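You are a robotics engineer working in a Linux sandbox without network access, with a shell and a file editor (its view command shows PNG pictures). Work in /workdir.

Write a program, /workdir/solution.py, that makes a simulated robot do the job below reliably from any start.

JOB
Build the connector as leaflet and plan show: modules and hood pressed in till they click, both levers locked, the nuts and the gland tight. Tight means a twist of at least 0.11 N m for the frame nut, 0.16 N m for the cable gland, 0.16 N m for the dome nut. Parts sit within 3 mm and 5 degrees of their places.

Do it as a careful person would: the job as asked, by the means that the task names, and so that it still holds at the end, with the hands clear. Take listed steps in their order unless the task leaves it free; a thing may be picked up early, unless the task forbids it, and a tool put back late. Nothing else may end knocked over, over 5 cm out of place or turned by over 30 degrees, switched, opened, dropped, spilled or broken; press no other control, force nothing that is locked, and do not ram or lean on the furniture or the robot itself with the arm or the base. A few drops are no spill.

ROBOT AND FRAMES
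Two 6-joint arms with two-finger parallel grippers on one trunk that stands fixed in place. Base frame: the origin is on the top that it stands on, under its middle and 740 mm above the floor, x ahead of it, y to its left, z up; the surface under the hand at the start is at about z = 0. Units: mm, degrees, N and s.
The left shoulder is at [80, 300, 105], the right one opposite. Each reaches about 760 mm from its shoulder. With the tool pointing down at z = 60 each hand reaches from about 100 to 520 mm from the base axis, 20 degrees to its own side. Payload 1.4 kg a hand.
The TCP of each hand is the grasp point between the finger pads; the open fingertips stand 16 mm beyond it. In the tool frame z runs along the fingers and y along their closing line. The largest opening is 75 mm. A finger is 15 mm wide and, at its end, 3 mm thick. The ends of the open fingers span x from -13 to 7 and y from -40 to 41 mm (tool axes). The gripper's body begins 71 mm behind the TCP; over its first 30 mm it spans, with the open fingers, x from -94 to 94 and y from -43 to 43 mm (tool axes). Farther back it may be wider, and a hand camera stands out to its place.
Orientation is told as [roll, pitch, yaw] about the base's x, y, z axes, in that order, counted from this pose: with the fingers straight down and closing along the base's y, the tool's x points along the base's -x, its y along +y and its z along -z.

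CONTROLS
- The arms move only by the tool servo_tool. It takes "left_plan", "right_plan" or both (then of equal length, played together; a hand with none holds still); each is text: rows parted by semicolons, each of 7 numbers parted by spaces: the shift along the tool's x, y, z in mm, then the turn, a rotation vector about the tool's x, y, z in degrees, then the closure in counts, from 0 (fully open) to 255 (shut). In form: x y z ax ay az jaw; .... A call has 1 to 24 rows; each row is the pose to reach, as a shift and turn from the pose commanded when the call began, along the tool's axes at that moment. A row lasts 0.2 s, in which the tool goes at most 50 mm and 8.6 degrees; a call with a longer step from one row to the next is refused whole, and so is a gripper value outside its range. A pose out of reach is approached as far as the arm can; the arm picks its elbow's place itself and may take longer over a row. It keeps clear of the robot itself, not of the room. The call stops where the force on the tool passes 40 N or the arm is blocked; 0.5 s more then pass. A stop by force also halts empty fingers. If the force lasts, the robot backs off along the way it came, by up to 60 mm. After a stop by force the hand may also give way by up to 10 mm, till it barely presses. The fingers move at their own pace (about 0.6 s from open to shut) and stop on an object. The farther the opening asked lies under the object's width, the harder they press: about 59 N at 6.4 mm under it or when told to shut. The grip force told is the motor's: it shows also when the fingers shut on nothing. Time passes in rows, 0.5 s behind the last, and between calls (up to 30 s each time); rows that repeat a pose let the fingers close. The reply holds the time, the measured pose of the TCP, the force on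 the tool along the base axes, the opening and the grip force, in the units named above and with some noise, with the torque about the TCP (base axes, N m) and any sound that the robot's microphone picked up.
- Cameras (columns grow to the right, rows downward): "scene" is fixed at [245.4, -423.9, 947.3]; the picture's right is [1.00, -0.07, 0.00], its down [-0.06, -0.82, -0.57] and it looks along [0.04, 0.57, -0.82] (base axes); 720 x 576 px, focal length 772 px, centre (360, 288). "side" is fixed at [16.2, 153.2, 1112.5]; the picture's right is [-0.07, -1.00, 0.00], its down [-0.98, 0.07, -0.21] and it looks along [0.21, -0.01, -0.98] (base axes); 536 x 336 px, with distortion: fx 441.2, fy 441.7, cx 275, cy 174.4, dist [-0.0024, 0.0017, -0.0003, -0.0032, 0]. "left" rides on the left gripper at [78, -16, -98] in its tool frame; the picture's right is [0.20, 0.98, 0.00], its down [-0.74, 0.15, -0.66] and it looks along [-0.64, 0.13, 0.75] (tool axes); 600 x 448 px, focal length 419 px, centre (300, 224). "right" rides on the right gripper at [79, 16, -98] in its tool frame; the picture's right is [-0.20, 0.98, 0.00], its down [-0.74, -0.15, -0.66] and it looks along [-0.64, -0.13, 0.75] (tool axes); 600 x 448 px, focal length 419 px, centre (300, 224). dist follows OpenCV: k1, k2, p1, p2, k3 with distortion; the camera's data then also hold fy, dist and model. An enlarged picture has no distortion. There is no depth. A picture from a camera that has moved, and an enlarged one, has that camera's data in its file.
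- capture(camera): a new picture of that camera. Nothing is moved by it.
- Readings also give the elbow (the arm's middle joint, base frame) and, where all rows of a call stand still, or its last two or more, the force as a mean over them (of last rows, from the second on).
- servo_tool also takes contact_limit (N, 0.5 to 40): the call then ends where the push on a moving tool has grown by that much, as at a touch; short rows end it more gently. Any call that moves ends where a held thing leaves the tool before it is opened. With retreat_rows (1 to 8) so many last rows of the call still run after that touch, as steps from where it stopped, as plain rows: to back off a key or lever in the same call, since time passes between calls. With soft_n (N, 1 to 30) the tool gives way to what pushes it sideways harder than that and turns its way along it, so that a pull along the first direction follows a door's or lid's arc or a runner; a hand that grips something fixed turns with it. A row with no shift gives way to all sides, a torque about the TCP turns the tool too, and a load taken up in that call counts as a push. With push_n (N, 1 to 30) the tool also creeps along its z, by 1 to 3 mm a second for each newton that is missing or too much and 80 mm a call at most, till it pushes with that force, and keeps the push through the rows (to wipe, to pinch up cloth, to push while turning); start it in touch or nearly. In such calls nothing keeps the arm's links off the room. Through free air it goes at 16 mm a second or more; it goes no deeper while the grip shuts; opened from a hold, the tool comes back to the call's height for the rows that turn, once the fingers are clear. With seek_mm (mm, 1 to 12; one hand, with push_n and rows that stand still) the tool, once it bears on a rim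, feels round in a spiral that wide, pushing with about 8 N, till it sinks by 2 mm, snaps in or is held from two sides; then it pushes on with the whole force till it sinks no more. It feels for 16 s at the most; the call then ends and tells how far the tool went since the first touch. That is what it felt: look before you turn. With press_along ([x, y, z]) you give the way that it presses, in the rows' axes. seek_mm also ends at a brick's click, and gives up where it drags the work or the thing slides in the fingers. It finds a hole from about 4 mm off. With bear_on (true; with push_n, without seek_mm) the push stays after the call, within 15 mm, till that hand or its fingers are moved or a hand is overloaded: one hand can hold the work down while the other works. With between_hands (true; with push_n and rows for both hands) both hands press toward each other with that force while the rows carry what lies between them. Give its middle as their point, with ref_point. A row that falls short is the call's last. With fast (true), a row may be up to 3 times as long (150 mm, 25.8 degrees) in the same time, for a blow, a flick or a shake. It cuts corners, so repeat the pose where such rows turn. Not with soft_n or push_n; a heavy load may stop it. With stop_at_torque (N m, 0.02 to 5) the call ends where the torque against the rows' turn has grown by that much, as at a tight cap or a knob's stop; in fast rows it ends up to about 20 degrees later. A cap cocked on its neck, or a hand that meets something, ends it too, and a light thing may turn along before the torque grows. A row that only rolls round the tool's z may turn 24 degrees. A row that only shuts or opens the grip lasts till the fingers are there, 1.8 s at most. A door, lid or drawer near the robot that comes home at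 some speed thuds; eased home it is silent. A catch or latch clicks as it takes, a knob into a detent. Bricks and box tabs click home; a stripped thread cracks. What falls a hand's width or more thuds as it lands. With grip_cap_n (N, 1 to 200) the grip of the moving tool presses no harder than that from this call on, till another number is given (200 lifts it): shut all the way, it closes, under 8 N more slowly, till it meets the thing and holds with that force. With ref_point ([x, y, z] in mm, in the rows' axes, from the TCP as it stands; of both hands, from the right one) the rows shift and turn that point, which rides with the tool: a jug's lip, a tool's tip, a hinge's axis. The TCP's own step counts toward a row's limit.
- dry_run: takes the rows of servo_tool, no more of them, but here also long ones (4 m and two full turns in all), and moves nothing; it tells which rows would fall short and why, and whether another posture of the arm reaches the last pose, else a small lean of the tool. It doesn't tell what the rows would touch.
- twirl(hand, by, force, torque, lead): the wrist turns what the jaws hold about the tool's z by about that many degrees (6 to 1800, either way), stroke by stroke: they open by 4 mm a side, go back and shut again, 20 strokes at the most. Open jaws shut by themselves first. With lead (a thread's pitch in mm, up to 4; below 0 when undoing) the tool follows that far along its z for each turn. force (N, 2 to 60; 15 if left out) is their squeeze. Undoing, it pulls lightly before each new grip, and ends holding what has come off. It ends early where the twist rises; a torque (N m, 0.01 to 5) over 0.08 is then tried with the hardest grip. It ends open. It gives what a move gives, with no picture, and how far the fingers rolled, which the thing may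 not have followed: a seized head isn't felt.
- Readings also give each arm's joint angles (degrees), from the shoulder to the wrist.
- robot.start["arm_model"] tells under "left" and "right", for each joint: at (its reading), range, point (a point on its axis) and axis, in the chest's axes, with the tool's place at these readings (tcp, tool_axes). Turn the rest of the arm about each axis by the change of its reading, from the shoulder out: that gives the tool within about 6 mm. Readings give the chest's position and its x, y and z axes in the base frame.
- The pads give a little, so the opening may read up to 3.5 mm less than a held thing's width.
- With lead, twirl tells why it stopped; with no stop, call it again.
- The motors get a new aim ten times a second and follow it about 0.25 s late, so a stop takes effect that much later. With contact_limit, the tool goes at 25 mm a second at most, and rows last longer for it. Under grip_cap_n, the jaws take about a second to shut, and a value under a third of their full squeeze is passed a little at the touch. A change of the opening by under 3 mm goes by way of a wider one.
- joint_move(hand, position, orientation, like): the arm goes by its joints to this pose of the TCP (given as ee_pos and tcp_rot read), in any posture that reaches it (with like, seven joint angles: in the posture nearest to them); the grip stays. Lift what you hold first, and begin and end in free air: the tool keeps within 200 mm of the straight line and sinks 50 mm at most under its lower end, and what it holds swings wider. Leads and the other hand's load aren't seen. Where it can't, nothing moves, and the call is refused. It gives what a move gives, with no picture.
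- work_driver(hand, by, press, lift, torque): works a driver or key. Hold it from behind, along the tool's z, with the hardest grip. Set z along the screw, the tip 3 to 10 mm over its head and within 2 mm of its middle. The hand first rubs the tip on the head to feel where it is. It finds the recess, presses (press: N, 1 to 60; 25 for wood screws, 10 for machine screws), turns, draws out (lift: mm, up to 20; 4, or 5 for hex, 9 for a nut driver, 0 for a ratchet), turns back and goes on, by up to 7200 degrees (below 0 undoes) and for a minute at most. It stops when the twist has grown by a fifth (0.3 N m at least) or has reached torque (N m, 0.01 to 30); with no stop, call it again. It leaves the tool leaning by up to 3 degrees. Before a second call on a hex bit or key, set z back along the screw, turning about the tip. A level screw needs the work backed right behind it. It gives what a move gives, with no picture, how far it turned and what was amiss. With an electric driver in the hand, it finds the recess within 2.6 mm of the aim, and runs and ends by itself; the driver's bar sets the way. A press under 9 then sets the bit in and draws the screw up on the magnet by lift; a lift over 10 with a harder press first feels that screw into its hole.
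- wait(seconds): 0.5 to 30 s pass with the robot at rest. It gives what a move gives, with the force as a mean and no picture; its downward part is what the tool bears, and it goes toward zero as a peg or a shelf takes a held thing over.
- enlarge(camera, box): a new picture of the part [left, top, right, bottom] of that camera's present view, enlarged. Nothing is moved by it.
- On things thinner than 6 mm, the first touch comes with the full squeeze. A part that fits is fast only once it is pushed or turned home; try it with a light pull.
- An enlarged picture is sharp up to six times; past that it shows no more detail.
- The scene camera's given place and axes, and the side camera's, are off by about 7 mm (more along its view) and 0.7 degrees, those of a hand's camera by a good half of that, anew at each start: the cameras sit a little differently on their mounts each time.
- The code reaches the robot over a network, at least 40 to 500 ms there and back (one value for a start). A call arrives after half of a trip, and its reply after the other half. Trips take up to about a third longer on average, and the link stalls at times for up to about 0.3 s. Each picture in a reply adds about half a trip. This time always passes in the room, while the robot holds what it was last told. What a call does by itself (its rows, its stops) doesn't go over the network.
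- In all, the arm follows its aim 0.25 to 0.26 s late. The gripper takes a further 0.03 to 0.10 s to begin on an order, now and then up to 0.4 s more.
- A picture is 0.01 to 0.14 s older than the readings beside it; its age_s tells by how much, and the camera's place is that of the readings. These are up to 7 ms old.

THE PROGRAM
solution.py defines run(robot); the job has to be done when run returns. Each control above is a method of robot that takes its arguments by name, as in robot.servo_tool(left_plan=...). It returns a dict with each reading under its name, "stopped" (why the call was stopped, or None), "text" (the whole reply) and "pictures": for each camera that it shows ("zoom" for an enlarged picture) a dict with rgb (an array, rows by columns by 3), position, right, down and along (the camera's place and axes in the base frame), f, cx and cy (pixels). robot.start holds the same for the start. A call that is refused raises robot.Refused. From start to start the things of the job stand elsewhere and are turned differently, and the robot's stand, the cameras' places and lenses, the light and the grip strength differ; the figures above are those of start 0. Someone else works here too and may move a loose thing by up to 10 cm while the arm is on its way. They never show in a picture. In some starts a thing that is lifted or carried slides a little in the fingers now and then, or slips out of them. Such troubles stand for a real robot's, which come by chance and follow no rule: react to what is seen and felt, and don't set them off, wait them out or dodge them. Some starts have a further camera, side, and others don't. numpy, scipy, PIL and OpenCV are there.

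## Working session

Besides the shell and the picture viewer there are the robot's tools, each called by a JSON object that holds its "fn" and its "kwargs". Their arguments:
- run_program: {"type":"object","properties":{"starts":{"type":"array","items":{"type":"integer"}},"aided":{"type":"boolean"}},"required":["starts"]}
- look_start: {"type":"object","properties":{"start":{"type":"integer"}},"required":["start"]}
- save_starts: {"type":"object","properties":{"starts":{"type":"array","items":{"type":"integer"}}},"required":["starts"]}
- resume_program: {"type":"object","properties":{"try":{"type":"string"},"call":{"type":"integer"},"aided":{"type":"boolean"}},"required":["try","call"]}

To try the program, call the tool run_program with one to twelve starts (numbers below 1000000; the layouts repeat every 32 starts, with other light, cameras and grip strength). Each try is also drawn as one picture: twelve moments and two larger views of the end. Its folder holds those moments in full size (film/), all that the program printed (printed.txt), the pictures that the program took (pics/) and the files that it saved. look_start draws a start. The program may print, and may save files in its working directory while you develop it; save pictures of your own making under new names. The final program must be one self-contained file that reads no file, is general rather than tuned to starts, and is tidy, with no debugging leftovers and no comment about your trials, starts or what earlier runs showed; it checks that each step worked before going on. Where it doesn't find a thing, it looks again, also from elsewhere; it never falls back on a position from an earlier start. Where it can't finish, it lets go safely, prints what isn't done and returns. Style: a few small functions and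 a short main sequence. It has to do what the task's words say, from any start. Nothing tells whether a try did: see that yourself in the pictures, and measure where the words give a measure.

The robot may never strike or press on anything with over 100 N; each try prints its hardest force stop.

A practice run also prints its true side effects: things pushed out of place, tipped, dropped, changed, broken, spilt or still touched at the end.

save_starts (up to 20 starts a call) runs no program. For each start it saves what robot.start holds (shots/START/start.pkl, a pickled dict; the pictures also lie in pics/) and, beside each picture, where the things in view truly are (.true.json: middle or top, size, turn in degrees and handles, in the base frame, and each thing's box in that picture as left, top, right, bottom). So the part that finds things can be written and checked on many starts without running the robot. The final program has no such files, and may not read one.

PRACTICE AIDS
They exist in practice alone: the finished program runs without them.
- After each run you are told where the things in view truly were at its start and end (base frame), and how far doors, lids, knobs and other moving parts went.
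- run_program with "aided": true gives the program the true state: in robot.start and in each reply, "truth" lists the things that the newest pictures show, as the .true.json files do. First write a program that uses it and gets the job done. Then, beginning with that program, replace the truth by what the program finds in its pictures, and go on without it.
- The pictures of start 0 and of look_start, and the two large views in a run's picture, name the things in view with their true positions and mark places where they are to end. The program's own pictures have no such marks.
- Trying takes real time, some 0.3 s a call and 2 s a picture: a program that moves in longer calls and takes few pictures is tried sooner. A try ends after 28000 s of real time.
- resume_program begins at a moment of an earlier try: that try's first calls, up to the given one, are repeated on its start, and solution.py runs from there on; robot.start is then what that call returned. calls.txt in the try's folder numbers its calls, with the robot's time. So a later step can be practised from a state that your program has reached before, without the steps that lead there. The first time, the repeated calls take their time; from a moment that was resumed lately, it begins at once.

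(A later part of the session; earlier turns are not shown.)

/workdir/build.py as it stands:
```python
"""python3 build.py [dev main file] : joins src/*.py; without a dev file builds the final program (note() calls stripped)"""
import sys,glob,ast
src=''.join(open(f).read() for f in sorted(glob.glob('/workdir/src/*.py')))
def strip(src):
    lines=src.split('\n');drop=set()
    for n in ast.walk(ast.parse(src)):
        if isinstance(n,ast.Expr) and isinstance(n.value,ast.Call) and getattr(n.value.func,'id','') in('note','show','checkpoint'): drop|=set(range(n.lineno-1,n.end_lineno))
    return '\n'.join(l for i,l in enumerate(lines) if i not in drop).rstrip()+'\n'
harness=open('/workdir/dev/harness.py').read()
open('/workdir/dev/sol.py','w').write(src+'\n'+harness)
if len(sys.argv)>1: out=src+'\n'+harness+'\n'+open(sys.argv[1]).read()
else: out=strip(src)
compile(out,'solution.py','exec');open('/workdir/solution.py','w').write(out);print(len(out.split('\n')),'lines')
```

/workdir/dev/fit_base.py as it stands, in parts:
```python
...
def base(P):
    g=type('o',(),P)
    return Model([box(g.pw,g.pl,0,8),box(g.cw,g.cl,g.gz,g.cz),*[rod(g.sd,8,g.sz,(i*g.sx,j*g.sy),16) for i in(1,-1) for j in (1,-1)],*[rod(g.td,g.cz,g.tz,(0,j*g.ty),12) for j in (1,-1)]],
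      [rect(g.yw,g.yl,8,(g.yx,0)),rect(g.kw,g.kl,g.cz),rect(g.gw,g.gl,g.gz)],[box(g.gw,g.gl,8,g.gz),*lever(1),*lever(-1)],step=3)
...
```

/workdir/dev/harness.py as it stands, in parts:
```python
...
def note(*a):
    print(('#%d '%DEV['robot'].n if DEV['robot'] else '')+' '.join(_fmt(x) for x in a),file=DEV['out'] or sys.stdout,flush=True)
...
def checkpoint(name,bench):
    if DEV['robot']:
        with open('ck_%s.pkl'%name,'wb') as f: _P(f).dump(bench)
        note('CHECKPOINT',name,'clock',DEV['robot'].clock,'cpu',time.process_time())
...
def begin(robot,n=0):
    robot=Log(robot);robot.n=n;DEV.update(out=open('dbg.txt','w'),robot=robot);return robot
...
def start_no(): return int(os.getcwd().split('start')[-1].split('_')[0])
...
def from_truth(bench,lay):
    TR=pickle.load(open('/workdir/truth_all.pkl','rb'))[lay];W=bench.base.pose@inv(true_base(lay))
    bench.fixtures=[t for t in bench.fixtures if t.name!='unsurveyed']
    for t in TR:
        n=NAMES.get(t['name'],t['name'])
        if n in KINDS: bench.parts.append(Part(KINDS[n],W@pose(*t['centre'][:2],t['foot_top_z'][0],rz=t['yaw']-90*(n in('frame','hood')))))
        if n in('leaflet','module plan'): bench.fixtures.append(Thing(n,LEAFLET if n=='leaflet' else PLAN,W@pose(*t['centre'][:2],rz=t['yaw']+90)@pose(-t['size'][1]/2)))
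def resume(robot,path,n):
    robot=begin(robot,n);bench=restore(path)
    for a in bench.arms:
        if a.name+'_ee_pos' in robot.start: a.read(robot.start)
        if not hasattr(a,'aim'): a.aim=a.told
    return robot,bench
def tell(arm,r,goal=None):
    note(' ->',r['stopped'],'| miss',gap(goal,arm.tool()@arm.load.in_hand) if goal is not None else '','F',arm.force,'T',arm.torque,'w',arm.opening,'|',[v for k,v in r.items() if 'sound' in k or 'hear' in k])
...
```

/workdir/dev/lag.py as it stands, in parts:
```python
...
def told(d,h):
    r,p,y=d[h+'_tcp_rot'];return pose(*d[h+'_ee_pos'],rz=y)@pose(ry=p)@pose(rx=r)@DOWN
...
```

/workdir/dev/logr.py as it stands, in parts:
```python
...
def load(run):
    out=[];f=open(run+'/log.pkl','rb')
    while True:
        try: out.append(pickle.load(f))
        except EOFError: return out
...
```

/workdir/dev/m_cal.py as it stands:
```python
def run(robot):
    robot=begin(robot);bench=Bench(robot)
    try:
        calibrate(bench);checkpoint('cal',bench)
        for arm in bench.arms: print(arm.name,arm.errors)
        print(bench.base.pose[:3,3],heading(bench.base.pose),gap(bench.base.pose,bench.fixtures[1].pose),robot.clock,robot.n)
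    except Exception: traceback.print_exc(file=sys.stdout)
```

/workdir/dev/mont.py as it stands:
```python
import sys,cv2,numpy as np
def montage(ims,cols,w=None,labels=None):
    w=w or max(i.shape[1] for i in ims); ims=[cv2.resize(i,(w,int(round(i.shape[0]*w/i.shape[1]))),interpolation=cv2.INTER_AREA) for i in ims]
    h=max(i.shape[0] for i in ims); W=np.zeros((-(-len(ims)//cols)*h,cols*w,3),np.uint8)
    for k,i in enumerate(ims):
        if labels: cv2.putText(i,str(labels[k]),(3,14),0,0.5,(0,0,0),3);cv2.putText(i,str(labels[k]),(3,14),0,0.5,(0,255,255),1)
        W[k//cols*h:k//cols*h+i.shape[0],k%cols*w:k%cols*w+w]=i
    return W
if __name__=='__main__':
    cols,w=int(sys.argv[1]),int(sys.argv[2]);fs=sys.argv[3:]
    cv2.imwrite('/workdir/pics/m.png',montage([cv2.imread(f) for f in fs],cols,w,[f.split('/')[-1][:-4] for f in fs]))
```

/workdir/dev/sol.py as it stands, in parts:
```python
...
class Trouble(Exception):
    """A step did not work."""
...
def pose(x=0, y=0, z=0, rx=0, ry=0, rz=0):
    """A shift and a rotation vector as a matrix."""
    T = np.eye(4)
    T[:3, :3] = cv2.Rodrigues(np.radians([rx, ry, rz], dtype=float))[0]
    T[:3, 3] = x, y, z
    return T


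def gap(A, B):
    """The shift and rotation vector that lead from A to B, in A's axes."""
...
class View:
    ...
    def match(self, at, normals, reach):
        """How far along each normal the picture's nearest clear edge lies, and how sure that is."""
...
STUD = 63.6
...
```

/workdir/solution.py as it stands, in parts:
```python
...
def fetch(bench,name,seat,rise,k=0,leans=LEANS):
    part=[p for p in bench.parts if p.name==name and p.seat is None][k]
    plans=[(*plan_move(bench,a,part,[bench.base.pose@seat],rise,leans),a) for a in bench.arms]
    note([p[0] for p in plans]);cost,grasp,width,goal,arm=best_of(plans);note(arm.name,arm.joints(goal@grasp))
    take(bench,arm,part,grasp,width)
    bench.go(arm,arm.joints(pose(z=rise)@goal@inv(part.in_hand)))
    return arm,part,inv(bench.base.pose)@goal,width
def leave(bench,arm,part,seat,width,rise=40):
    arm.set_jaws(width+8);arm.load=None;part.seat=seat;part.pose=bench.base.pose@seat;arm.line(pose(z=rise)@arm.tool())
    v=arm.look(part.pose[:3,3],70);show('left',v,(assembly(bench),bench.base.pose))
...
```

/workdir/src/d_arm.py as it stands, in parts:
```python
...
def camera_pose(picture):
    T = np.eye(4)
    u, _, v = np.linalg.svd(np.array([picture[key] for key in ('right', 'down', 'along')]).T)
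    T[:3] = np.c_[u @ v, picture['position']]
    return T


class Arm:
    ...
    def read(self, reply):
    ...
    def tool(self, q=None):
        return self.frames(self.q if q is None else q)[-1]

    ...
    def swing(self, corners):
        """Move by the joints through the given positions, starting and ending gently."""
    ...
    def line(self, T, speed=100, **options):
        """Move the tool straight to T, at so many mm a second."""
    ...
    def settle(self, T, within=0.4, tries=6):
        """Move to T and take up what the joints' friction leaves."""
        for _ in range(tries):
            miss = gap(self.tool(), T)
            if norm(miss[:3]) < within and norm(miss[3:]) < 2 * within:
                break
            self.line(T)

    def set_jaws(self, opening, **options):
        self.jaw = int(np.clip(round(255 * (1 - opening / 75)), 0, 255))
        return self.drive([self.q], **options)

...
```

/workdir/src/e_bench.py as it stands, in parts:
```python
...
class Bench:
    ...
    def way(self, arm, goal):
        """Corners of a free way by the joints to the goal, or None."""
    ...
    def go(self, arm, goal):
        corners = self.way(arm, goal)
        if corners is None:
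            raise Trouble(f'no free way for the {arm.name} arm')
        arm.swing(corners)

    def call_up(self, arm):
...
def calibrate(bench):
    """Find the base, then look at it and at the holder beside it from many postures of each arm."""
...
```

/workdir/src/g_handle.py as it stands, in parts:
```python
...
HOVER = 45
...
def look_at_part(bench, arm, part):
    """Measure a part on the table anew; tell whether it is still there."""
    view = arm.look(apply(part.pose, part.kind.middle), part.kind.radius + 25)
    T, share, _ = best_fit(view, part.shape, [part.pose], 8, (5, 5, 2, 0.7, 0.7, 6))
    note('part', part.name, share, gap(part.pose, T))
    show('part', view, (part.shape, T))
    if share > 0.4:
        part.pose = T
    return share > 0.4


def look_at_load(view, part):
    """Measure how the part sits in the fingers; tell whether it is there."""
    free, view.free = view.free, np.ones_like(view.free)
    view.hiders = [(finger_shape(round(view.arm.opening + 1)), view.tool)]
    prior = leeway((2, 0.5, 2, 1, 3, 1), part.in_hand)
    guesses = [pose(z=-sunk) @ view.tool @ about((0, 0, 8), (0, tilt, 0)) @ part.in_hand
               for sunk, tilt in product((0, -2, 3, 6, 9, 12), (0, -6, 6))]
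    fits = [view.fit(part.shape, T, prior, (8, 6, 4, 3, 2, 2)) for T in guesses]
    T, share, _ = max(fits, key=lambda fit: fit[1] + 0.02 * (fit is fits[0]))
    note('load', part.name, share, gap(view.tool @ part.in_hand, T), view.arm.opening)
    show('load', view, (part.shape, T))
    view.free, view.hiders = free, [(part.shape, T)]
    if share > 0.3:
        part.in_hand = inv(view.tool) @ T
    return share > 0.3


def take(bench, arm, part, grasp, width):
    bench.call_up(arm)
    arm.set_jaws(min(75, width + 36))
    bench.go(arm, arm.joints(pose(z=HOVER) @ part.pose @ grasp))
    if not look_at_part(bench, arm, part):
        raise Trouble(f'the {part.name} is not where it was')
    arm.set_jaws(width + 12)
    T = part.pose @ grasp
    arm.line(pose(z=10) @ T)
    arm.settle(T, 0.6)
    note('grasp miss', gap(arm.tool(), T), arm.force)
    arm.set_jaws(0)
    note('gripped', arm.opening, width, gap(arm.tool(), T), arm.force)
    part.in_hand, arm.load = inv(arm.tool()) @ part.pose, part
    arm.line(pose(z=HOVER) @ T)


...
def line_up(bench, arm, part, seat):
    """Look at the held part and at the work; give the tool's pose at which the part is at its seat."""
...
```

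View /workdir/pics/m.png

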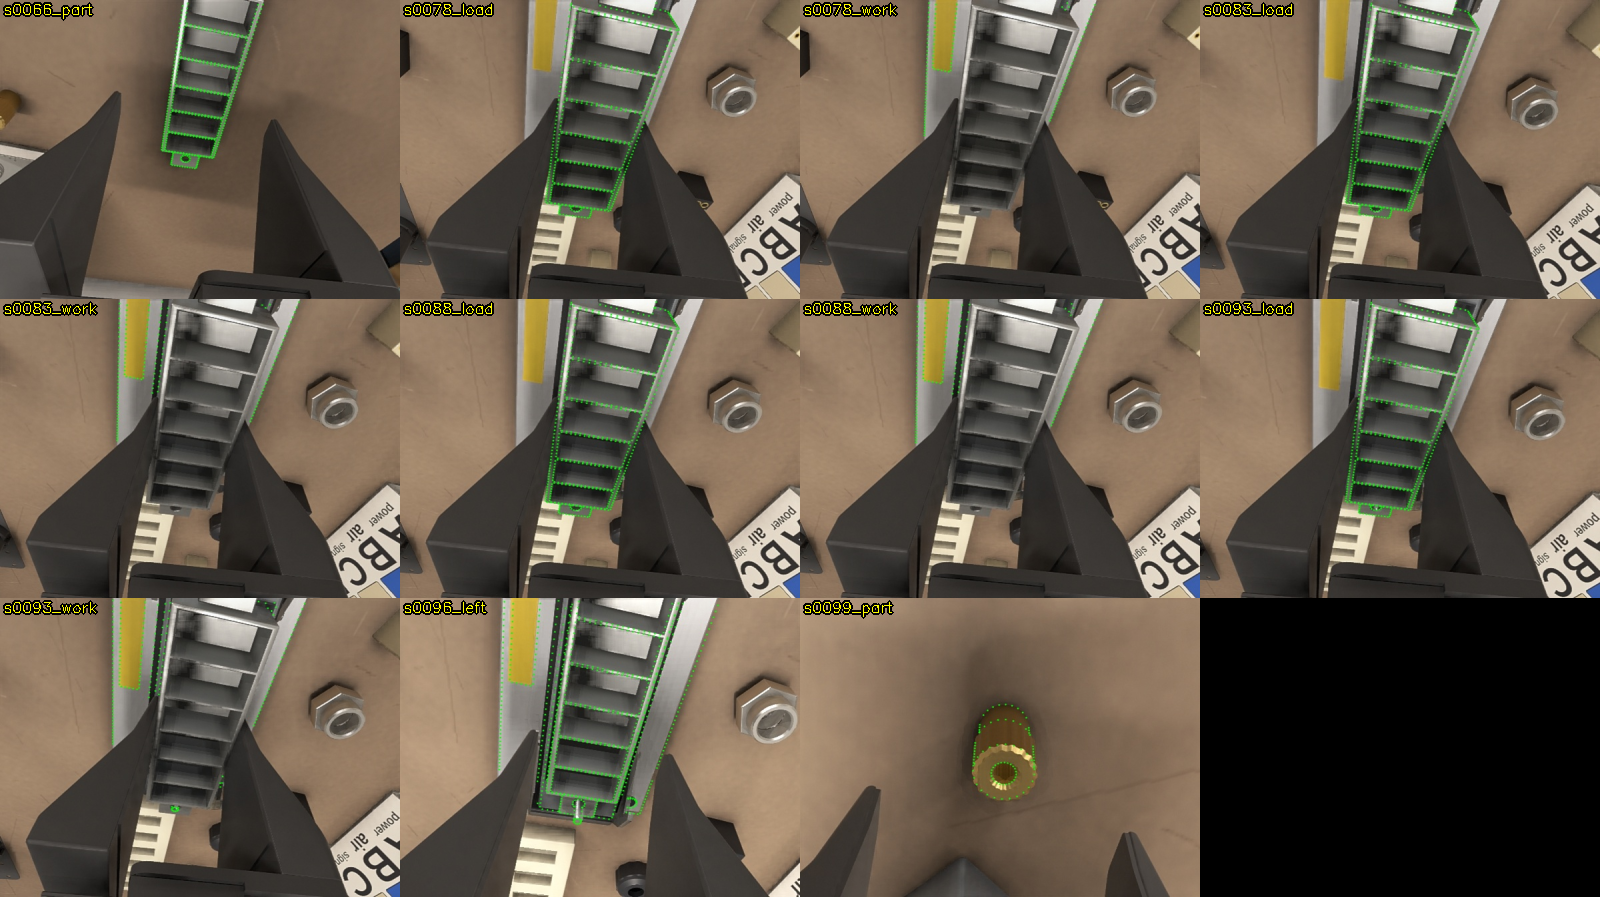

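```bash
cd /workdir; sed -i 's/share > 0.4:/share > 0.25:/; s/return share > 0.4/return share > 0.25/; s/share > 0.3:/share > 0.2:/; s/return share > 0.3/return share > 0.2/' src/g_handle.py; python3 - <<'E'
s=open('/workdir/dev/m_x.py').read()
a=s.index('def run(')
open('/workdir/dev/x_lib.py','w').write(s[:a])
b=open('/workdir/build.py').read()
b=b.replace("harness+'\\n'+open(sys.argv[1]).read()","harness+'\\n'+''.join(open(f).read() for f in sys.argv[1:])")
open('/workdir/build.py','w').write(b)
E
cat > dev/m_x.py <<'E'
def run(robot):
    robot,bench=resume(robot,'/workdir/runs/015_start5/ck_frame.pkl',96)
    try:
        f=[p for p in bench.parts if p.name=='frame'][0];f.seat=pose(z=1.5)@f.seat;f.pose=bench.base.pose@f.seat
        arm,part,seat,width=fetch(bench,'frame nut',pose(0,STUD,77),20,leans=(0,))
        for h in (12,8):
            T=line_up(bench,arm,part,seat)
            for k in range(3):
                r=arm.line(pose(z=h)@T);tell(arm,r,T@part.in_hand)
        T=line_up(bench,arm,part,seat)
        for h in (6,4,2,0,-1,-1):
            r=arm.line(pose(z=h)@T,20);tell(arm,r,T@part.in_hand)
        T=line_up(bench,arm,part,seat);r=arm.set_jaws(0);note(r['text']);bench.tmp=(arm,part,seat,width);checkpoint('nut',bench)
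    except Exception: traceback.print_exc(file=sys.stdout)
E
python3 build.py dev/x_lib.py dev/m_x.py
```

```text
946 lines
```

{"fn": "resume_program", "kwargs": {"try": "015_start5", "call": 96}}

```text
start 5: the program ran to its end; ended at 209 s after 23 calls; force stops 0; side effects: conn nut is still touched; picture: runs/016_start5/film.png
truly, at the start (base frame, mm): module frame middle [410.0, 402.0, 11.0], turned -175.0 degrees; sealing bung middle [407.0, -292.0, 20.0], turned 56.0 degrees; frame nut middle [217.0, 235.0, 13.0], turned 15.0 degrees; frame nut middle [464.0, 283.0, 13.0], turned 128.0 degrees; power module middle [406.0, -139.0, 18.0], turned -97.0 degrees; air module middle [187.0, -228.0, 18.0], turned 148.0 degrees; signal module middle [342.0, -315.0, 18.0], turned -99.0 degrees; signal module middle [404.0, 37.0, 18.0], turned 159.0 degrees; air module middle [434.0, -370.0, 18.0], turned 22.0 degrees; power module middle [133.0, -47.0, 18.0], turned -11.0 degrees; connector hood middle [335.0, 212.0, 33.0], turned -159.0 degrees; cable gland middle [390.0, -26.0, 16.0], turned 84.0 degrees; dome nut middle [357.0, -215.0, 11.0], turned -93.0 degrees; module plan middle [567.0, -249.0, 89.0], turned -93.0 degrees; module holder middle [263.0, -265.0, 9.0], turned -90.0 degrees; right locking lever middle [283.0, -99.0, 41.0], turned to 35.0 degrees (shut 0.0, open 35.0)
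truly, at the end (base frame, mm): module frame middle [428.0, 320.0, 11.0], turned 164.0 degrees; sealing bung middle [407.0, -292.0, 20.0], turned 56.0 degrees; frame nut middle [283.0, 53.0, 106.0], turned -88.0 degrees; frame nut middle [452.0, 261.0, 8.0], turned 150.0 degrees; power module middle [406.0, -139.0, 18.0], turned -97.0 degrees; air module middle [187.0, -228.0, 18.0], turned 148.0 degrees; signal module middle [342.0, -315.0, 18.0], turned -99.0 degrees; signal module middle [404.0, 37.0, 18.0], turned 159.0 degrees; air module middle [434.0, -370.0, 18.0], turned 22.0 degrees; power module middle [133.0, -47.0, 18.0], turned -11.0 degrees; connector hood middle [335.0, 213.0, 33.0], turned -159.0 degrees; cable gland middle [390.0, -26.0, 16.0], turned 84.0 degrees; dome nut middle [357.0, -215.0, 11.0], turned -93.0 degrees; left locking lever middle [283.0, 79.0, 41.0], turned to 35.0 degrees (shut 0.0, open 35.0); right locking lever middle [283.0, -99.0, 41.0], turned to 35.0 degrees (shut 0.0, open 35.0); leaflet middle [605.0, 118.0, 133.0], turned -90.0 degrees
truly, parts that move: right locking lever turns from 0 (shut) to 35 (open) degrees: 35 at the start, 35 to 35 on the way, 35 at the end; left locking lever turns from 0 (shut) to 35 (open) degrees: 35 at the start, 35 to 35 on the way, 35 at the end
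Traceback (most recent call last):
  File "solution.py", line 943, in run
    r=arm.line(pose(z=h)@T,20);tell(arm,r,T@part.in_hand)
  File "solution.py", line 461, in line
    raise Trouble(f'the {self.name} arm cannot reach a pose')
<run_path>.Trouble: the left arm cannot reach a pose
```

```bash
cd /workdir; R=$(ls -d runs/* | tail -1); cut -c1-400 $R/dbg.txt; python3 dev/mont.py 3 500 $(ls $R/s*.jpg | sed -n '2,3p;6,9p')
```

```text
#96 [np.float64(2.8055373295037054), inf]
#96 left [50.9 21.2 85.7 75.3 88.5 -36.5]
#99 part frame nut 0.36 [2.49 -0.71 0.22 0.04 -0.00 1.06]
#107 grasp miss [0.71 -0.36 -0.30 0.01 0.14 0.15] [-1.20 -0.20 0.30]
#108 gripped 25.80 15.50 [0.62 -0.32 -0.20 -0.09 0.14 0.05] [0.30 -0.60 0.10]
#111 load frame nut 0.26 [-0.04 0.00 -0.67 -0.15 -0.39 -0.00] 25.80
#111 work 0.48 [1.93 3.14 -0.48 -1.46 1.03 0.33] part is at [6.01 98.4 33.3 1.46 -6.05 23.0]
#112  -> None | miss [0.30 1.08 11.2 0.01 -0.29 0.59] F [-0.90 1.40 -0.40] T [0.02 0.04 0.02] w 25.80 | []
#113  -> None | miss [-0.48 -0.87 11.3 -0.13 0.30 -0.10] F [3.80 -2.80 -0.20] T [-0.01 0.10 0.07] w 25.80 | []
#114  -> None | miss [-0.65 -0.59 11.2 -0.21 0.36 0.00] F [0.20 0.60 -0.50] T [-0.01 0.00 -0.02] w 25.80 | []
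#115 load frame nut 0.22 [1.54 -0.92 -11.9 -4.48 -4.49 0.03] 25.80
#115 work 0.46 [-0.02 1.65 -0.32 -1.25 0.20 0.36] part is at [3.09 -1.11 -0.93 -4.90 -3.21 0.03]
#116  -> None | miss [0.16 -0.73 8.73 0.06 -0.08 -0.36] F [-4.10 7.00 -3.10] T [-0.10 0.01 -0.04] w 25.80 | []
#117  -> None | miss [0.52 0.09 8.56 -0.08 -0.23 -0.06] F [-0.40 -0.40 -0.70] T [-0.01 0.02 -0.06] w 25.80 | []
#118  -> None | miss [-0.12 -0.05 8.03 -0.09 -0.09 -0.05] F [-1.50 0.30 0.00] T [0.01 0.03 -0.01] w 25.80 | []
#119 load frame nut 0.30 [1.60 -1.83 1.94 -3.91 -4.22 0.04] 25.80
#119 work 0.45 [-0.09 1.63 -0.62 -0.93 0.84 0.25] part is at [2.20 -3.53 10.0 -4.32 -4.90 -0.02]
```

View /workdir/pics/m.png

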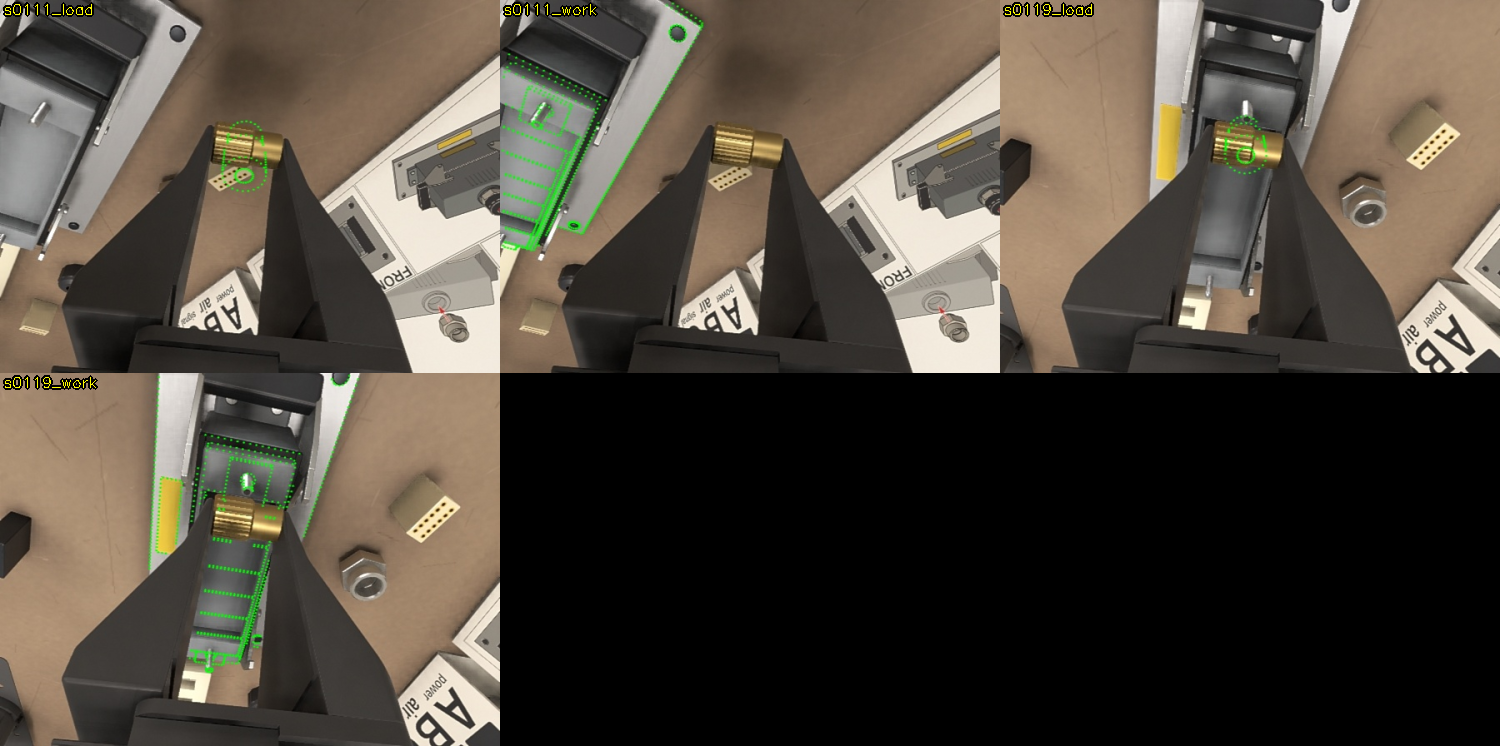

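```bash
cd /workdir; cat > dev/calls.py <<'E'
import sys;sys.path.insert(0,'/workdir/dev')
import logr,glob,re
run=glob.glob('/workdir/runs/'+sys.argv[1]+'*')[0];a,b=int(sys.argv[2]),int(sys.argv[3]);h=sys.argv[4] if len(sys.argv)>4 else 'left'
for n,name,kw,d,t in logr.load(run):
    if a<=n<=b:
        extra={k:v for k,v in d.items() if not re.match('left_|right_|chest|text|pictures|clock|truth|arm_model|taken',k) and v is not None}
        plan=kw.get(h+'_plan','').split(';')
        print(n,name,len(plan),plan[-1],{k:v for k,v in kw.items() if 'plan' not in k and k not in('box','camera')},'|',d.get('clock'),d.get(h+'_ee_pos'),d.get(h+'_grip_width'),d.get(h+'_contact_force'),extra if name not in('enlarge','capture') else '')
E
python3 dev/calls.py 016 96 112; python3 dev/mont.py 3 400 runs/016_start5/s0099_part.jpg runs/016_start5/film/*{00,01,02,03,04}*.png; ls runs/016_start5/film; sed -n 62,80p runs/016_start5/calls.txt | tr '\n' ';'; echo; sed -n 62,80p runs/015_start5/calls.txt | tr '\n' ';'
```

```text
97 servo_tool 1 0.000 -0.000 -0.000 0.000 0.000 -0.000 80 {} | 180.9 [414.2, 180.5, 141.4] 50.9 [1.4, -0.8, 0.4] {"left joints allow a turn about the tool's z of": [100.0, -140.0]}
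98 servo_tool 14 208.900 -46.970 59.016 0.276 2.454 -45.178 80 {} | 185.8 [228.4, 271.2, 60.9] 50.9 [-2.2, 0.1, -1.3] {"left joints allow a turn about the tool's z of": [140.0, -110.0]}
99 enlarge 1  {} | None None None None 
100 servo_tool 1 -0.000 0.000 -0.000 -0.000 -0.000 0.000 162 {} | 187.6 [228.1, 270.4, 60.3] 27.1 [-0.4, -0.1, -0.1] {"left joints allow a turn about the tool's z of": [140.0, -110.0]}
101 servo_tool 5 17.916 -29.579 31.015 -2.336 6.393 32.389 162 {} | 189.2 [215.1, 234.8, 33.8] 27.1 [1.5, 0.0, 1.2] {"left joints allow a turn about the tool's z of": [120.0, -130.0]}
102 servo_tool 1 0.491 2.565 13.021 -0.696 0.334 -0.060 162 {} | 190.1 [214.3, 237.7, 19.3] 27.2 [-1.2, 0.6, 4.4] {"left joints allow a turn about the tool's z of": [120.0, -130.0]}
103 servo_tool 1 -1.036 -0.224 -1.454 -0.004 -0.360 0.160 162 {} | 190.9 [214.0, 237.3, 19.4] 26.8 [-1.0, 0.9, 2.3] {"left joints allow a turn about the tool's z of": [120.0, -130.0]}
104 servo_tool 1 -1.131 0.272 -1.373 -0.000 -0.462 0.063 162 {} | 191.8 [214.9, 237.8, 19.3] 26.8 [0.6, -1.5, 1.5] {"left joints allow a turn about the tool's z of": [120.0, -130.0]}
105 servo_tool 1 -0.554 -0.573 -1.419 0.008 0.032 -0.150 162 {} | 192.6 [215.3, 237.1, 19.8] 26.8 [-1.0, 1.1, -0.3] {"left joints allow a turn about the tool's z of": [120.0, -130.0]}
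106 servo_tool 1 0.095 -0.111 -0.907 0.011 0.130 -0.253 162 {} | 193.4 [215.9, 236.9, 20.5] 26.8 [-1.9, -0.1, -0.9] {"left joints allow a turn about the tool's z of": [120.0, -130.0]}
107 servo_tool 1 0.697 -0.177 -0.184 0.000 0.137 0.047 162 {} | 194.2 [216.0, 237.0, 20.4] 26.8 [-1.2, -0.2, 0.3] {"left joints allow a turn about the tool's z of": [120.0, -130.0]}
108 servo_tool 1 -0.000 0.000 -0.000 -0.000 -0.000 0.000 255 {} | 195.3 [215.9, 237.0, 20.5] 25.8 [0.3, -0.6, 0.1] {"left joints allow a turn about the tool's z of": [120.0, -130.0]}
109 servo_tool 3 2.001 -1.468 -44.879 -0.099 0.137 0.047 255 {} | 196.5 [215.5, 236.3, 64.8] 25.8 [-0.3, 1.0, -3.4] {"left joints allow a turn about the tool's z of": [120.0, -130.0]}
110 servo_tool 17 -171.588 -37.347 -65.717 -0.614 -4.001 37.581 255 {} | 201.4 [356.7, 127.3, 128.1] 25.8 [-1.0, -0.9, -0.1] {"left joints allow a turn about the tool's z of": [90.0, -150.0]}
111 capture 1  {} | None None None None 
112 servo_tool 6 -25.213 -92.288 18.457 4.866 4.212 22.860 255 {} | 203.8 [286.5, 64.0, 109.7] 25.8 [-0.9, 1.4, -0.4] {"left joints allow a turn about the tool's z of": [80.0, -160.0]}
00_141s.png
01_148s.png
02_148s.png
03_157s.png
04_166s.png
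05_175s.png
06_175s.png
07_186s.png
08_197s.png
09_207s.png
10_207s.png
11_209s.png
62 140.8 s capture;63 142.2 s servo_tool;64 148.5 s servo_tool;65 149.5 s servo_tool;66 149.6 s capture;67 151.4 s servo_tool;68 152.5 s servo_tool;69 153.3 s servo_tool;70 154.2 s servo_tool;71 155.0 s servo_tool;72 155.8 s servo_tool;73 156.7 s servo_tool;74 157.4 s servo_tool;75 159.0 s servo_tool;76 160.2 s servo_tool;77 163.4 s servo_tool;78 163.5 s capture;79 164.8 s servo_tool;80 165.6 s servo_tool;
62 140.8 s capture;63 142.2 s servo_tool;64 148.5 s servo_tool;65 149.5 s servo_tool;66 149.6 s capture;67 151.5 s servo_tool;68 152.5 s servo_tool;69 153.4 s servo_tool;70 154.2 s servo_tool;71 155.0 s servo_tool;72 155.9 s servo_tool;73 156.7 s servo_tool;74 157.5 s servo_tool;75 159.1 s servo_tool;76 160.3 s servo_tool;77 165.0 s servo_tool;78 165.1 s capture;79 166.5 s servo_tool;80 167.4 s servo_tool;
```

View /workdir/runs/016_start5/film.png

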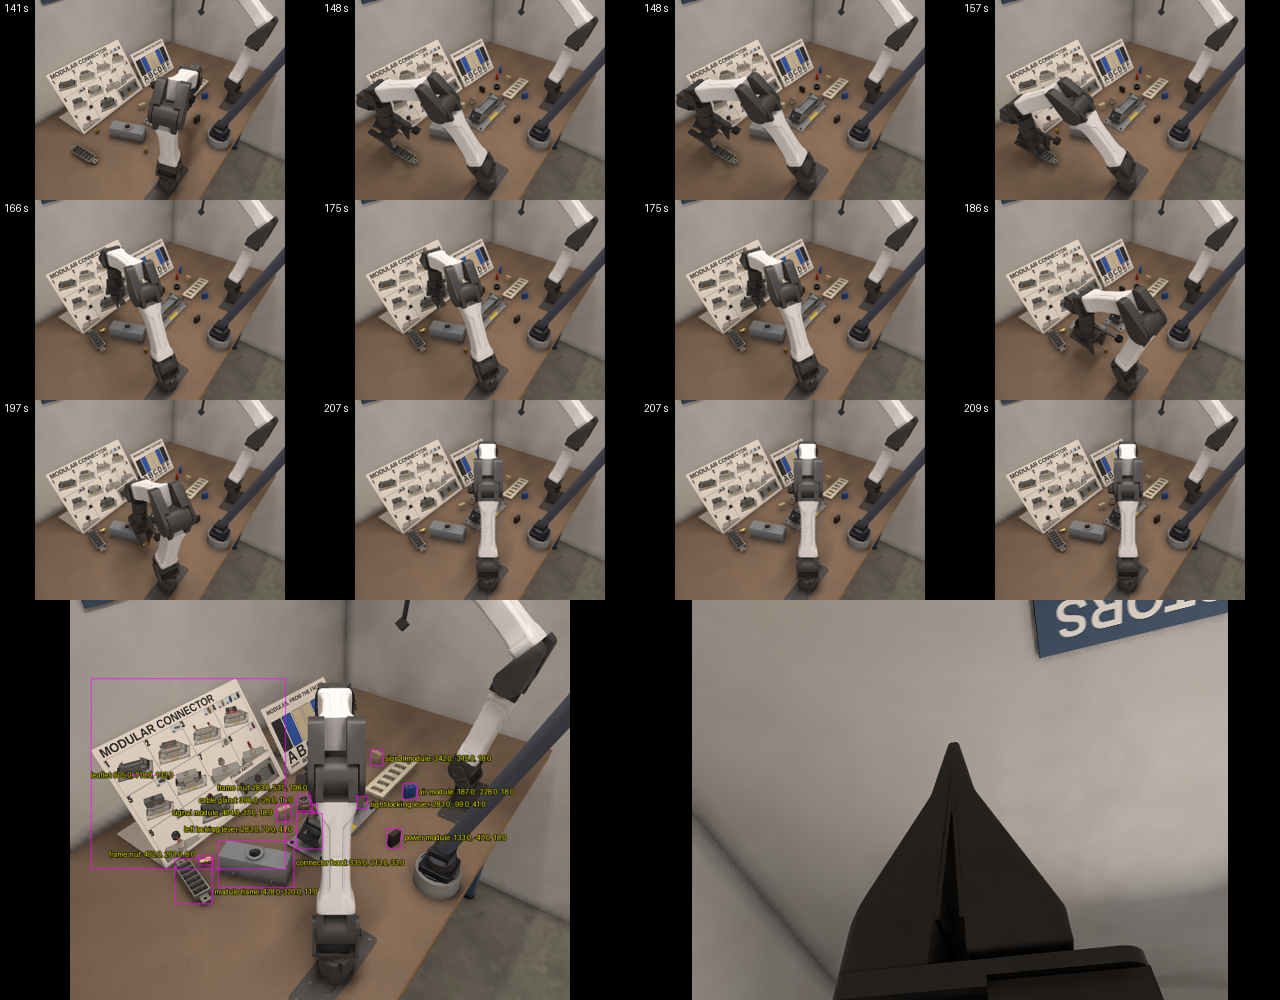

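```bash
cd /workdir; python3 - <<'E'
s=open('src/e_bench.py').read()
s=s.replace("""        corners = self.way(arm, goal)
        if corners is None:
            raise Trouble(f'no free way for the {arm.name} arm')
        arm.swing(corners)
""","""        for _ in range(3):
            corners = self.way(arm, goal)
            if corners is None:
                break
            arm.swing(corners)
            if norm(gap(arm.tool(), arm.tool(goal))) < 12:
                return
            arm.aim = arm.told
        raise Trouble(f'no free way for the {arm.name} arm')
""")
open('src/e_bench.py','w').write(s)
s=open('src/g_handle.py').read()
s=s.replace("    arm.line(pose(z=10) @ T)\n","    arm.settle(pose(z=HOVER - 5) @ T, 3)\n    arm.line(pose(z=10) @ T)\n")
open('src/g_handle.py','w').write(s)
E
cat >> dev/x_lib.py <<'E'
def lower(bench,arm,part,seat,h0,hs):
    T=line_up(bench,arm,part,seat);arm.settle(pose(z=h0)@T,.7,4)
    T=line_up(bench,arm,part,seat);arm.settle(pose(z=h0)@T,.4,5)
    for h in hs: r=arm.line(pose(z=h)@T,20);tell(arm,r,T@part.in_hand)
    return T
def extras(r): return {k:v for k,v in r.items() if not any(k.startswith(x) for x in('left_','right_','chest','text','pictures','truth','left joints','right joints')) and v is not None}
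def tell(arm,r,goal=None):
    note(' ->','miss',gap(goal,arm.tool()@arm.load.in_hand) if goal is not None else arm.tool()[:3,3],'F',arm.force,'T',arm.torque,'w',arm.opening,extras(r))
E
cat > dev/m_x.py <<'E'
def run(robot):
    robot=begin(robot);bench=Bench(robot)
    try:
        calibrate(bench);from_truth(bench,start_no()%32);checkpoint('cal',bench)
        arm,part,seat,width=fetch(bench,'frame',pose(z=63.5),28)
        lower(bench,arm,part,seat,10,(6,3,0))
        leave(bench,arm,part,pose(z=-7.5)@seat,width);checkpoint('frame',bench)
        arm,part,seat,width=fetch(bench,'frame nut',pose(0,STUD,77),20,leans=(0,))
        lower(bench,arm,part,seat,8,(6,4,2,0,-1,-1))
        T=line_up(bench,arm,part,seat);r=arm.set_jaws(0);bench.tmp=(arm,part,seat,width);checkpoint('nut',bench)
    except Exception: traceback.print_exc(file=sys.stdout)
E
python3 build.py dev/x_lib.py dev/m_x.py
```

```text
957 lines
```

{"fn": "run_program", "kwargs": {"starts": [2], "aided": true}}

```text
start 2: the program ran to its end; ended at 235 s after 119 calls; force stops 0; side effects: conn nut is still touched; picture: runs/017_start2/film.png
truly, at the start (base frame, mm): module frame middle [154.0, 510.0, 11.0], turned -153.0 degrees; sealing bung middle [360.0, -59.0, 20.0], turned 168.0 degrees; frame nut middle [150.0, 201.0, 13.0], turned -148.0 degrees; frame nut middle [262.0, 372.0, 13.0], turned -77.0 degrees; power module middle [189.0, 132.0, 18.0], turned 57.0 degrees; air module middle [346.0, 340.0, 18.0], turned 125.0 degrees; signal module middle [466.0, -124.0, 18.0], turned -35.0 degrees; signal module middle [343.0, -200.0, 18.0], turned -15.0 degrees; air module middle [371.0, -112.0, 18.0], turned -104.0 degrees; power module middle [381.0, 228.0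, 18.0], turned -90.0 degrees; connector hood middle [363.0, 460.0, 33.0], turned -97.0 degrees; cable gland middle [428.0, 298.0, 16.0], turned 140.0 degrees; dome nut middle [139.0, 35.0, 11.0], turned -68.0 degrees; left locking lever middle [283.0, 279.0, 41.0], turned to 35.0 degrees (shut 0.0, open 35.0); leaflet middle [582.0, 404.0, 133.0], turned -95.0 degrees; right locking lever middle [283.0, 101.0, 41.0], turned to 35.0 degrees (shut 0.0, open 35.0)
truly, at the end (base frame, mm): module frame middle [283.0, 190.0, 67.0], turned 90.0 degrees; sealing bung middle [360.0, -59.0, 20.0], turned 168.0 degrees; frame nut middle [283.0, 254.0, 90.0], turned 151.0 degrees; frame nut middle [262.0, 372.0, 13.0], turned -77.0 degrees; power module middle [189.0, 132.0, 18.0], turned 57.0 degrees; air module middle [346.0, 340.0, 18.0], turned 125.0 degrees; signal module middle [466.0, -124.0, 18.0], turned -35.0 degrees; signal module middle [343.0, -200.0, 18.0], turned -15.0 degrees; air module middle [371.0, -112.0, 18.0], turned -104.0 degrees; power module middle [381.0, 228.0, 18.0], turned -90.0 degrees; connector hood middle [363.0, 460.0, 33.0], turned -97.0 degrees; cable gland middle [428.0, 298.0, 16.0], turned 140.0 degrees; dome nut middle [139.0, 35.0, 11.0], turned -68.0 degrees; left locking lever middle [283.0, 279.0, 41.0], turned to 35.0 degrees (shut 0.0, open 35.0); right locking lever middle [283.0, 101.0, 41.0], turned to 35.0 degrees (shut 0.0, open 35.0); leaflet middle [582.0, 404.0, 133.0], turned -95.0 degrees
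truly, parts that move: left locking lever turns from 0 (shut) to 35 (open) degrees: 35 at the start, 35 to 35 on the way, 35 at the end; right locking lever turns from 0 (shut) to 35 (open) degrees: 35 at the start, 35 to 35 on the way, 35 at the end
```

```bash
cd /workdir; R=$(ls -d runs/* | tail -1); sed -n '/CHECKPOINT cal/,$p' $R/dbg.txt | cut -c1-300; python3 dev/mont.py 3 500 $(ls $R/s*.jpg | tail -6)
```

```text
#60 CHECKPOINT cal clock 146.80 cpu 61.23
#60 [np.float64(3.986304028901108), inf]
#60 left [36.1 -0.03 114.2 64.6 90.8 -55.8]
#65 part frame 0.83 [4.88 2.25 3.09 0.10 -0.31 0.74]
#69 grasp miss [-0.20 0.23 0.52 -0.31 -0.35 0.22] [0.50 -0.20 -0.10]
#70 gripped 36.80 36.70 [-0.13 0.71 0.11 -0.21 -0.34 0.02] [0.30 1.90 1.30]
#74 load frame 0.58 [-0.45 -0.12 0.97 0.33 -0.82 -0.21] 36.80
#74 work 0.88 [0.72 0.37 0.63 -0.22 -0.32 0.03] part is at [-1.21 -2.45 27.6 0.12 -0.55 0.04]
#79 load frame 0.55 [-0.07 0.09 0.17 0.05 -0.21 0.12] 36.80
#79 work 0.85 [0.46 0.54 0.81 -0.30 -0.35 0.16] part is at [1.28 -0.88 9.22 0.29 -0.13 -0.10]
#85  -> miss [-0.18 0.39 7.63 0.23 -0.06 -0.08] F [0.00 0.00 0.20] T [0.05 0.04 0.03] w 36.80 {'clock': 199.3}
#86  -> miss [0.37 1.04 2.34 0.22 -0.06 0.02] F [-2.90 1.30 -2.10] T [0.03 -0.06 0.08] w 36.80 {'clock': 200.5}
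#87  -> miss [-0.14 0.78 1.34 0.02 -0.06 -0.08] F [1.80 -0.30 0.70] T [-0.02 0.06 0.02] w 36.80 {'clock': 201.3}
#90 CHECKPOINT frame clock 203.60 cpu 74.26
#90 [np.float64(2.6036710028103243), inf]
#90 left [23.4 -7.30 117.7 68.3 90.8 -68.4]
#93 part frame nut 0.39 [-0.82 0.24 -0.42 0.04 0.05 -0.51]
#101 grasp miss [-0.20 0.30 -0.06 -0.08 0.03 0.07] [-1.30 1.00 -1.70]
#102 gripped 14.60 15.50 [0.80 0.65 0.11 -0.19 0.33 -0.13] [1.00 0.20 0.00]
#105 load frame nut 0.55 [-0.19 0.37 0.30 -0.45 -0.31 0.01] 14.60
#105 work 0.64 [-0.66 -2.21 1.18 0.35 -0.40 0.29] part is at [-0.69 4.33 20.8 -0.68 0.53 -0.43]
#107 load frame nut 0.55 [-0.10 0.01 -0.05 0.05 0.06 0.00] 14.60
#107 work 0.63 [0.54 -1.97 0.96 -0.01 0.32 0.36] part is at [-3.09 -0.83 7.72 0.08 -0.66 0.07]
#112  -> miss [-0.42 -0.01 7.48 0.03 0.17 0.17] F [1.60 -0.40 1.30] T [0.00 0.05 -0.02] w 14.60 {'clock': 229.7}
#113  -> miss [-0.03 0.18 3.69 0.03 0.17 0.17] F [-0.90 -0.40 0.90] T [-0.01 0.03 -0.02] w 14.60 {'clock': 230.5}
#114  -> miss [-0.05 0.04 2.28 0.04 0.17 -0.13] F [1.30 -0.70 3.00] T [0.01 0.02 0.02] w 14.60 {'clock': 231.5}
#115  -> miss [-0.11 0.41 2.19 0.00 0.03 -0.23] F [-0.40 -0.60 2.20] T [-0.06 0.00 -0.01] w 14.60 {'clock': 232.3}
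#116  -> miss [-0.20 0.36 2.09 0.00 0.03 -0.23] F [0.10 0.80 3.80] T [-0.07 0.04 -0.02] w 14.60 {'clock': 233.2}
#117  -> miss [-0.46 -0.33 1.75 -0.16 0.51 0.27] F [1.60 -1.70 4.50] T [-0.04 0.10 -0.03] w 14.60 {'clock': 234.0}
#118 load frame nut 0.52 [-0.02 0.09 0.03 0.15 0.17 0.01] 14.60
#118 work 0.62 [0.05 -1.87 0.19 -0.01 0.32 0.27] part is at [-2.49 0.37 1.00 0.19 0.94 0.30]
#119 CHECKPOINT nut clock 235.30 cpu 77.25
```

View /workdir/pics/m.png

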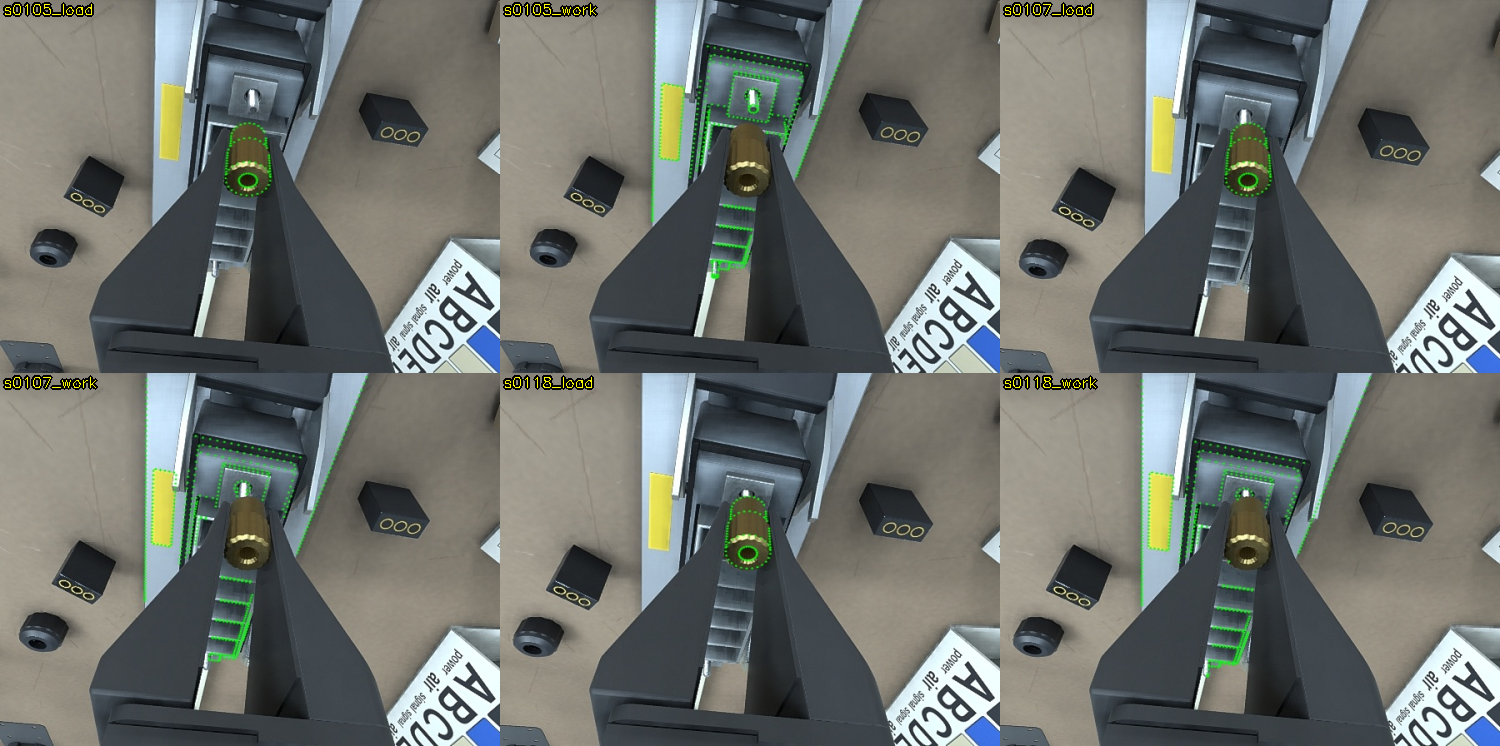

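```bash
cd /workdir; cat > /tmp/a.py <<'E'
import sys;sys.path.insert(0,'/workdir/dev')
from lag import *
L=logr.load('runs/017_start2');last=None;X0=None
for n,name,kw,d,t in L:
    if 'left_ee_pos' in d: last=d
    p=d['pictures'].get('left') or (kw.get('camera')=='left' and d['pictures'].get('zoom'))
    if p:
        X=inv(told(last,'left'))@camera_pose(p);X0=X if X0 is None else X0
        if n<9 or n>30: print(n,gap(np.eye(4),X@inv(X0)),last['clock'],d.get('taken'),p['age_s'])
E
python3 /tmp/a.py
```

```text
0 [ 0.  0.  0.  0. -0.  0.] 0.0 None 0.053
3 [-0.17 -0.07 -0.11  0.01 -0.01  0.09] 2.9  0.023
5 [ 0.3   1.05 -0.13 -0.02 -0.05 -0.06] 4.2  0.038
7 [ 0.17  0.6   0.12 -0.02 -0.04  0.02] 5.5  0.028
32 [-0.75  0.93 -0.18 -0.04  0.01 -0.01] 52.9  0.039
34 [-0.79  1.33 -0.12 -0.13  0.    0.06] 57.6  0.029
36 [-0.62  1.84 -0.15 -0.06  0.02  0.05] 62.5  0.036
38 [-0.    1.88  0.2   0.05  0.09  0.03] 68.5  0.03
65 [ 0.54  0.69 -0.03  0.1  -0.05  0.03] 167.1  0.03
74 [-1.05  0.97  0.22 -0.07  0.    0.06] 189.0  0.039
79 [-0.55  1.43  0.   -0.07  0.06 -0.08] 193.5  0.05
90 [-1.27  0.69  0.12 -0.11  0.02  0.14] 203.6 None 0.04
93 [-0.49  0.35 -0.13 -0.04 -0.    0.07] 209.0 None 0.042
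105 [-0.87  1.35 -0.13 -0.11 -0.01  0.05] 223.6  0.026
107 [-0.64  1.19  0.33 -0.06  0.06 -0.  ] 225.0  0.036
118 [-1.73  1.75  1.63 -0.12 -0.3   0.06] 234.0  0.035
```

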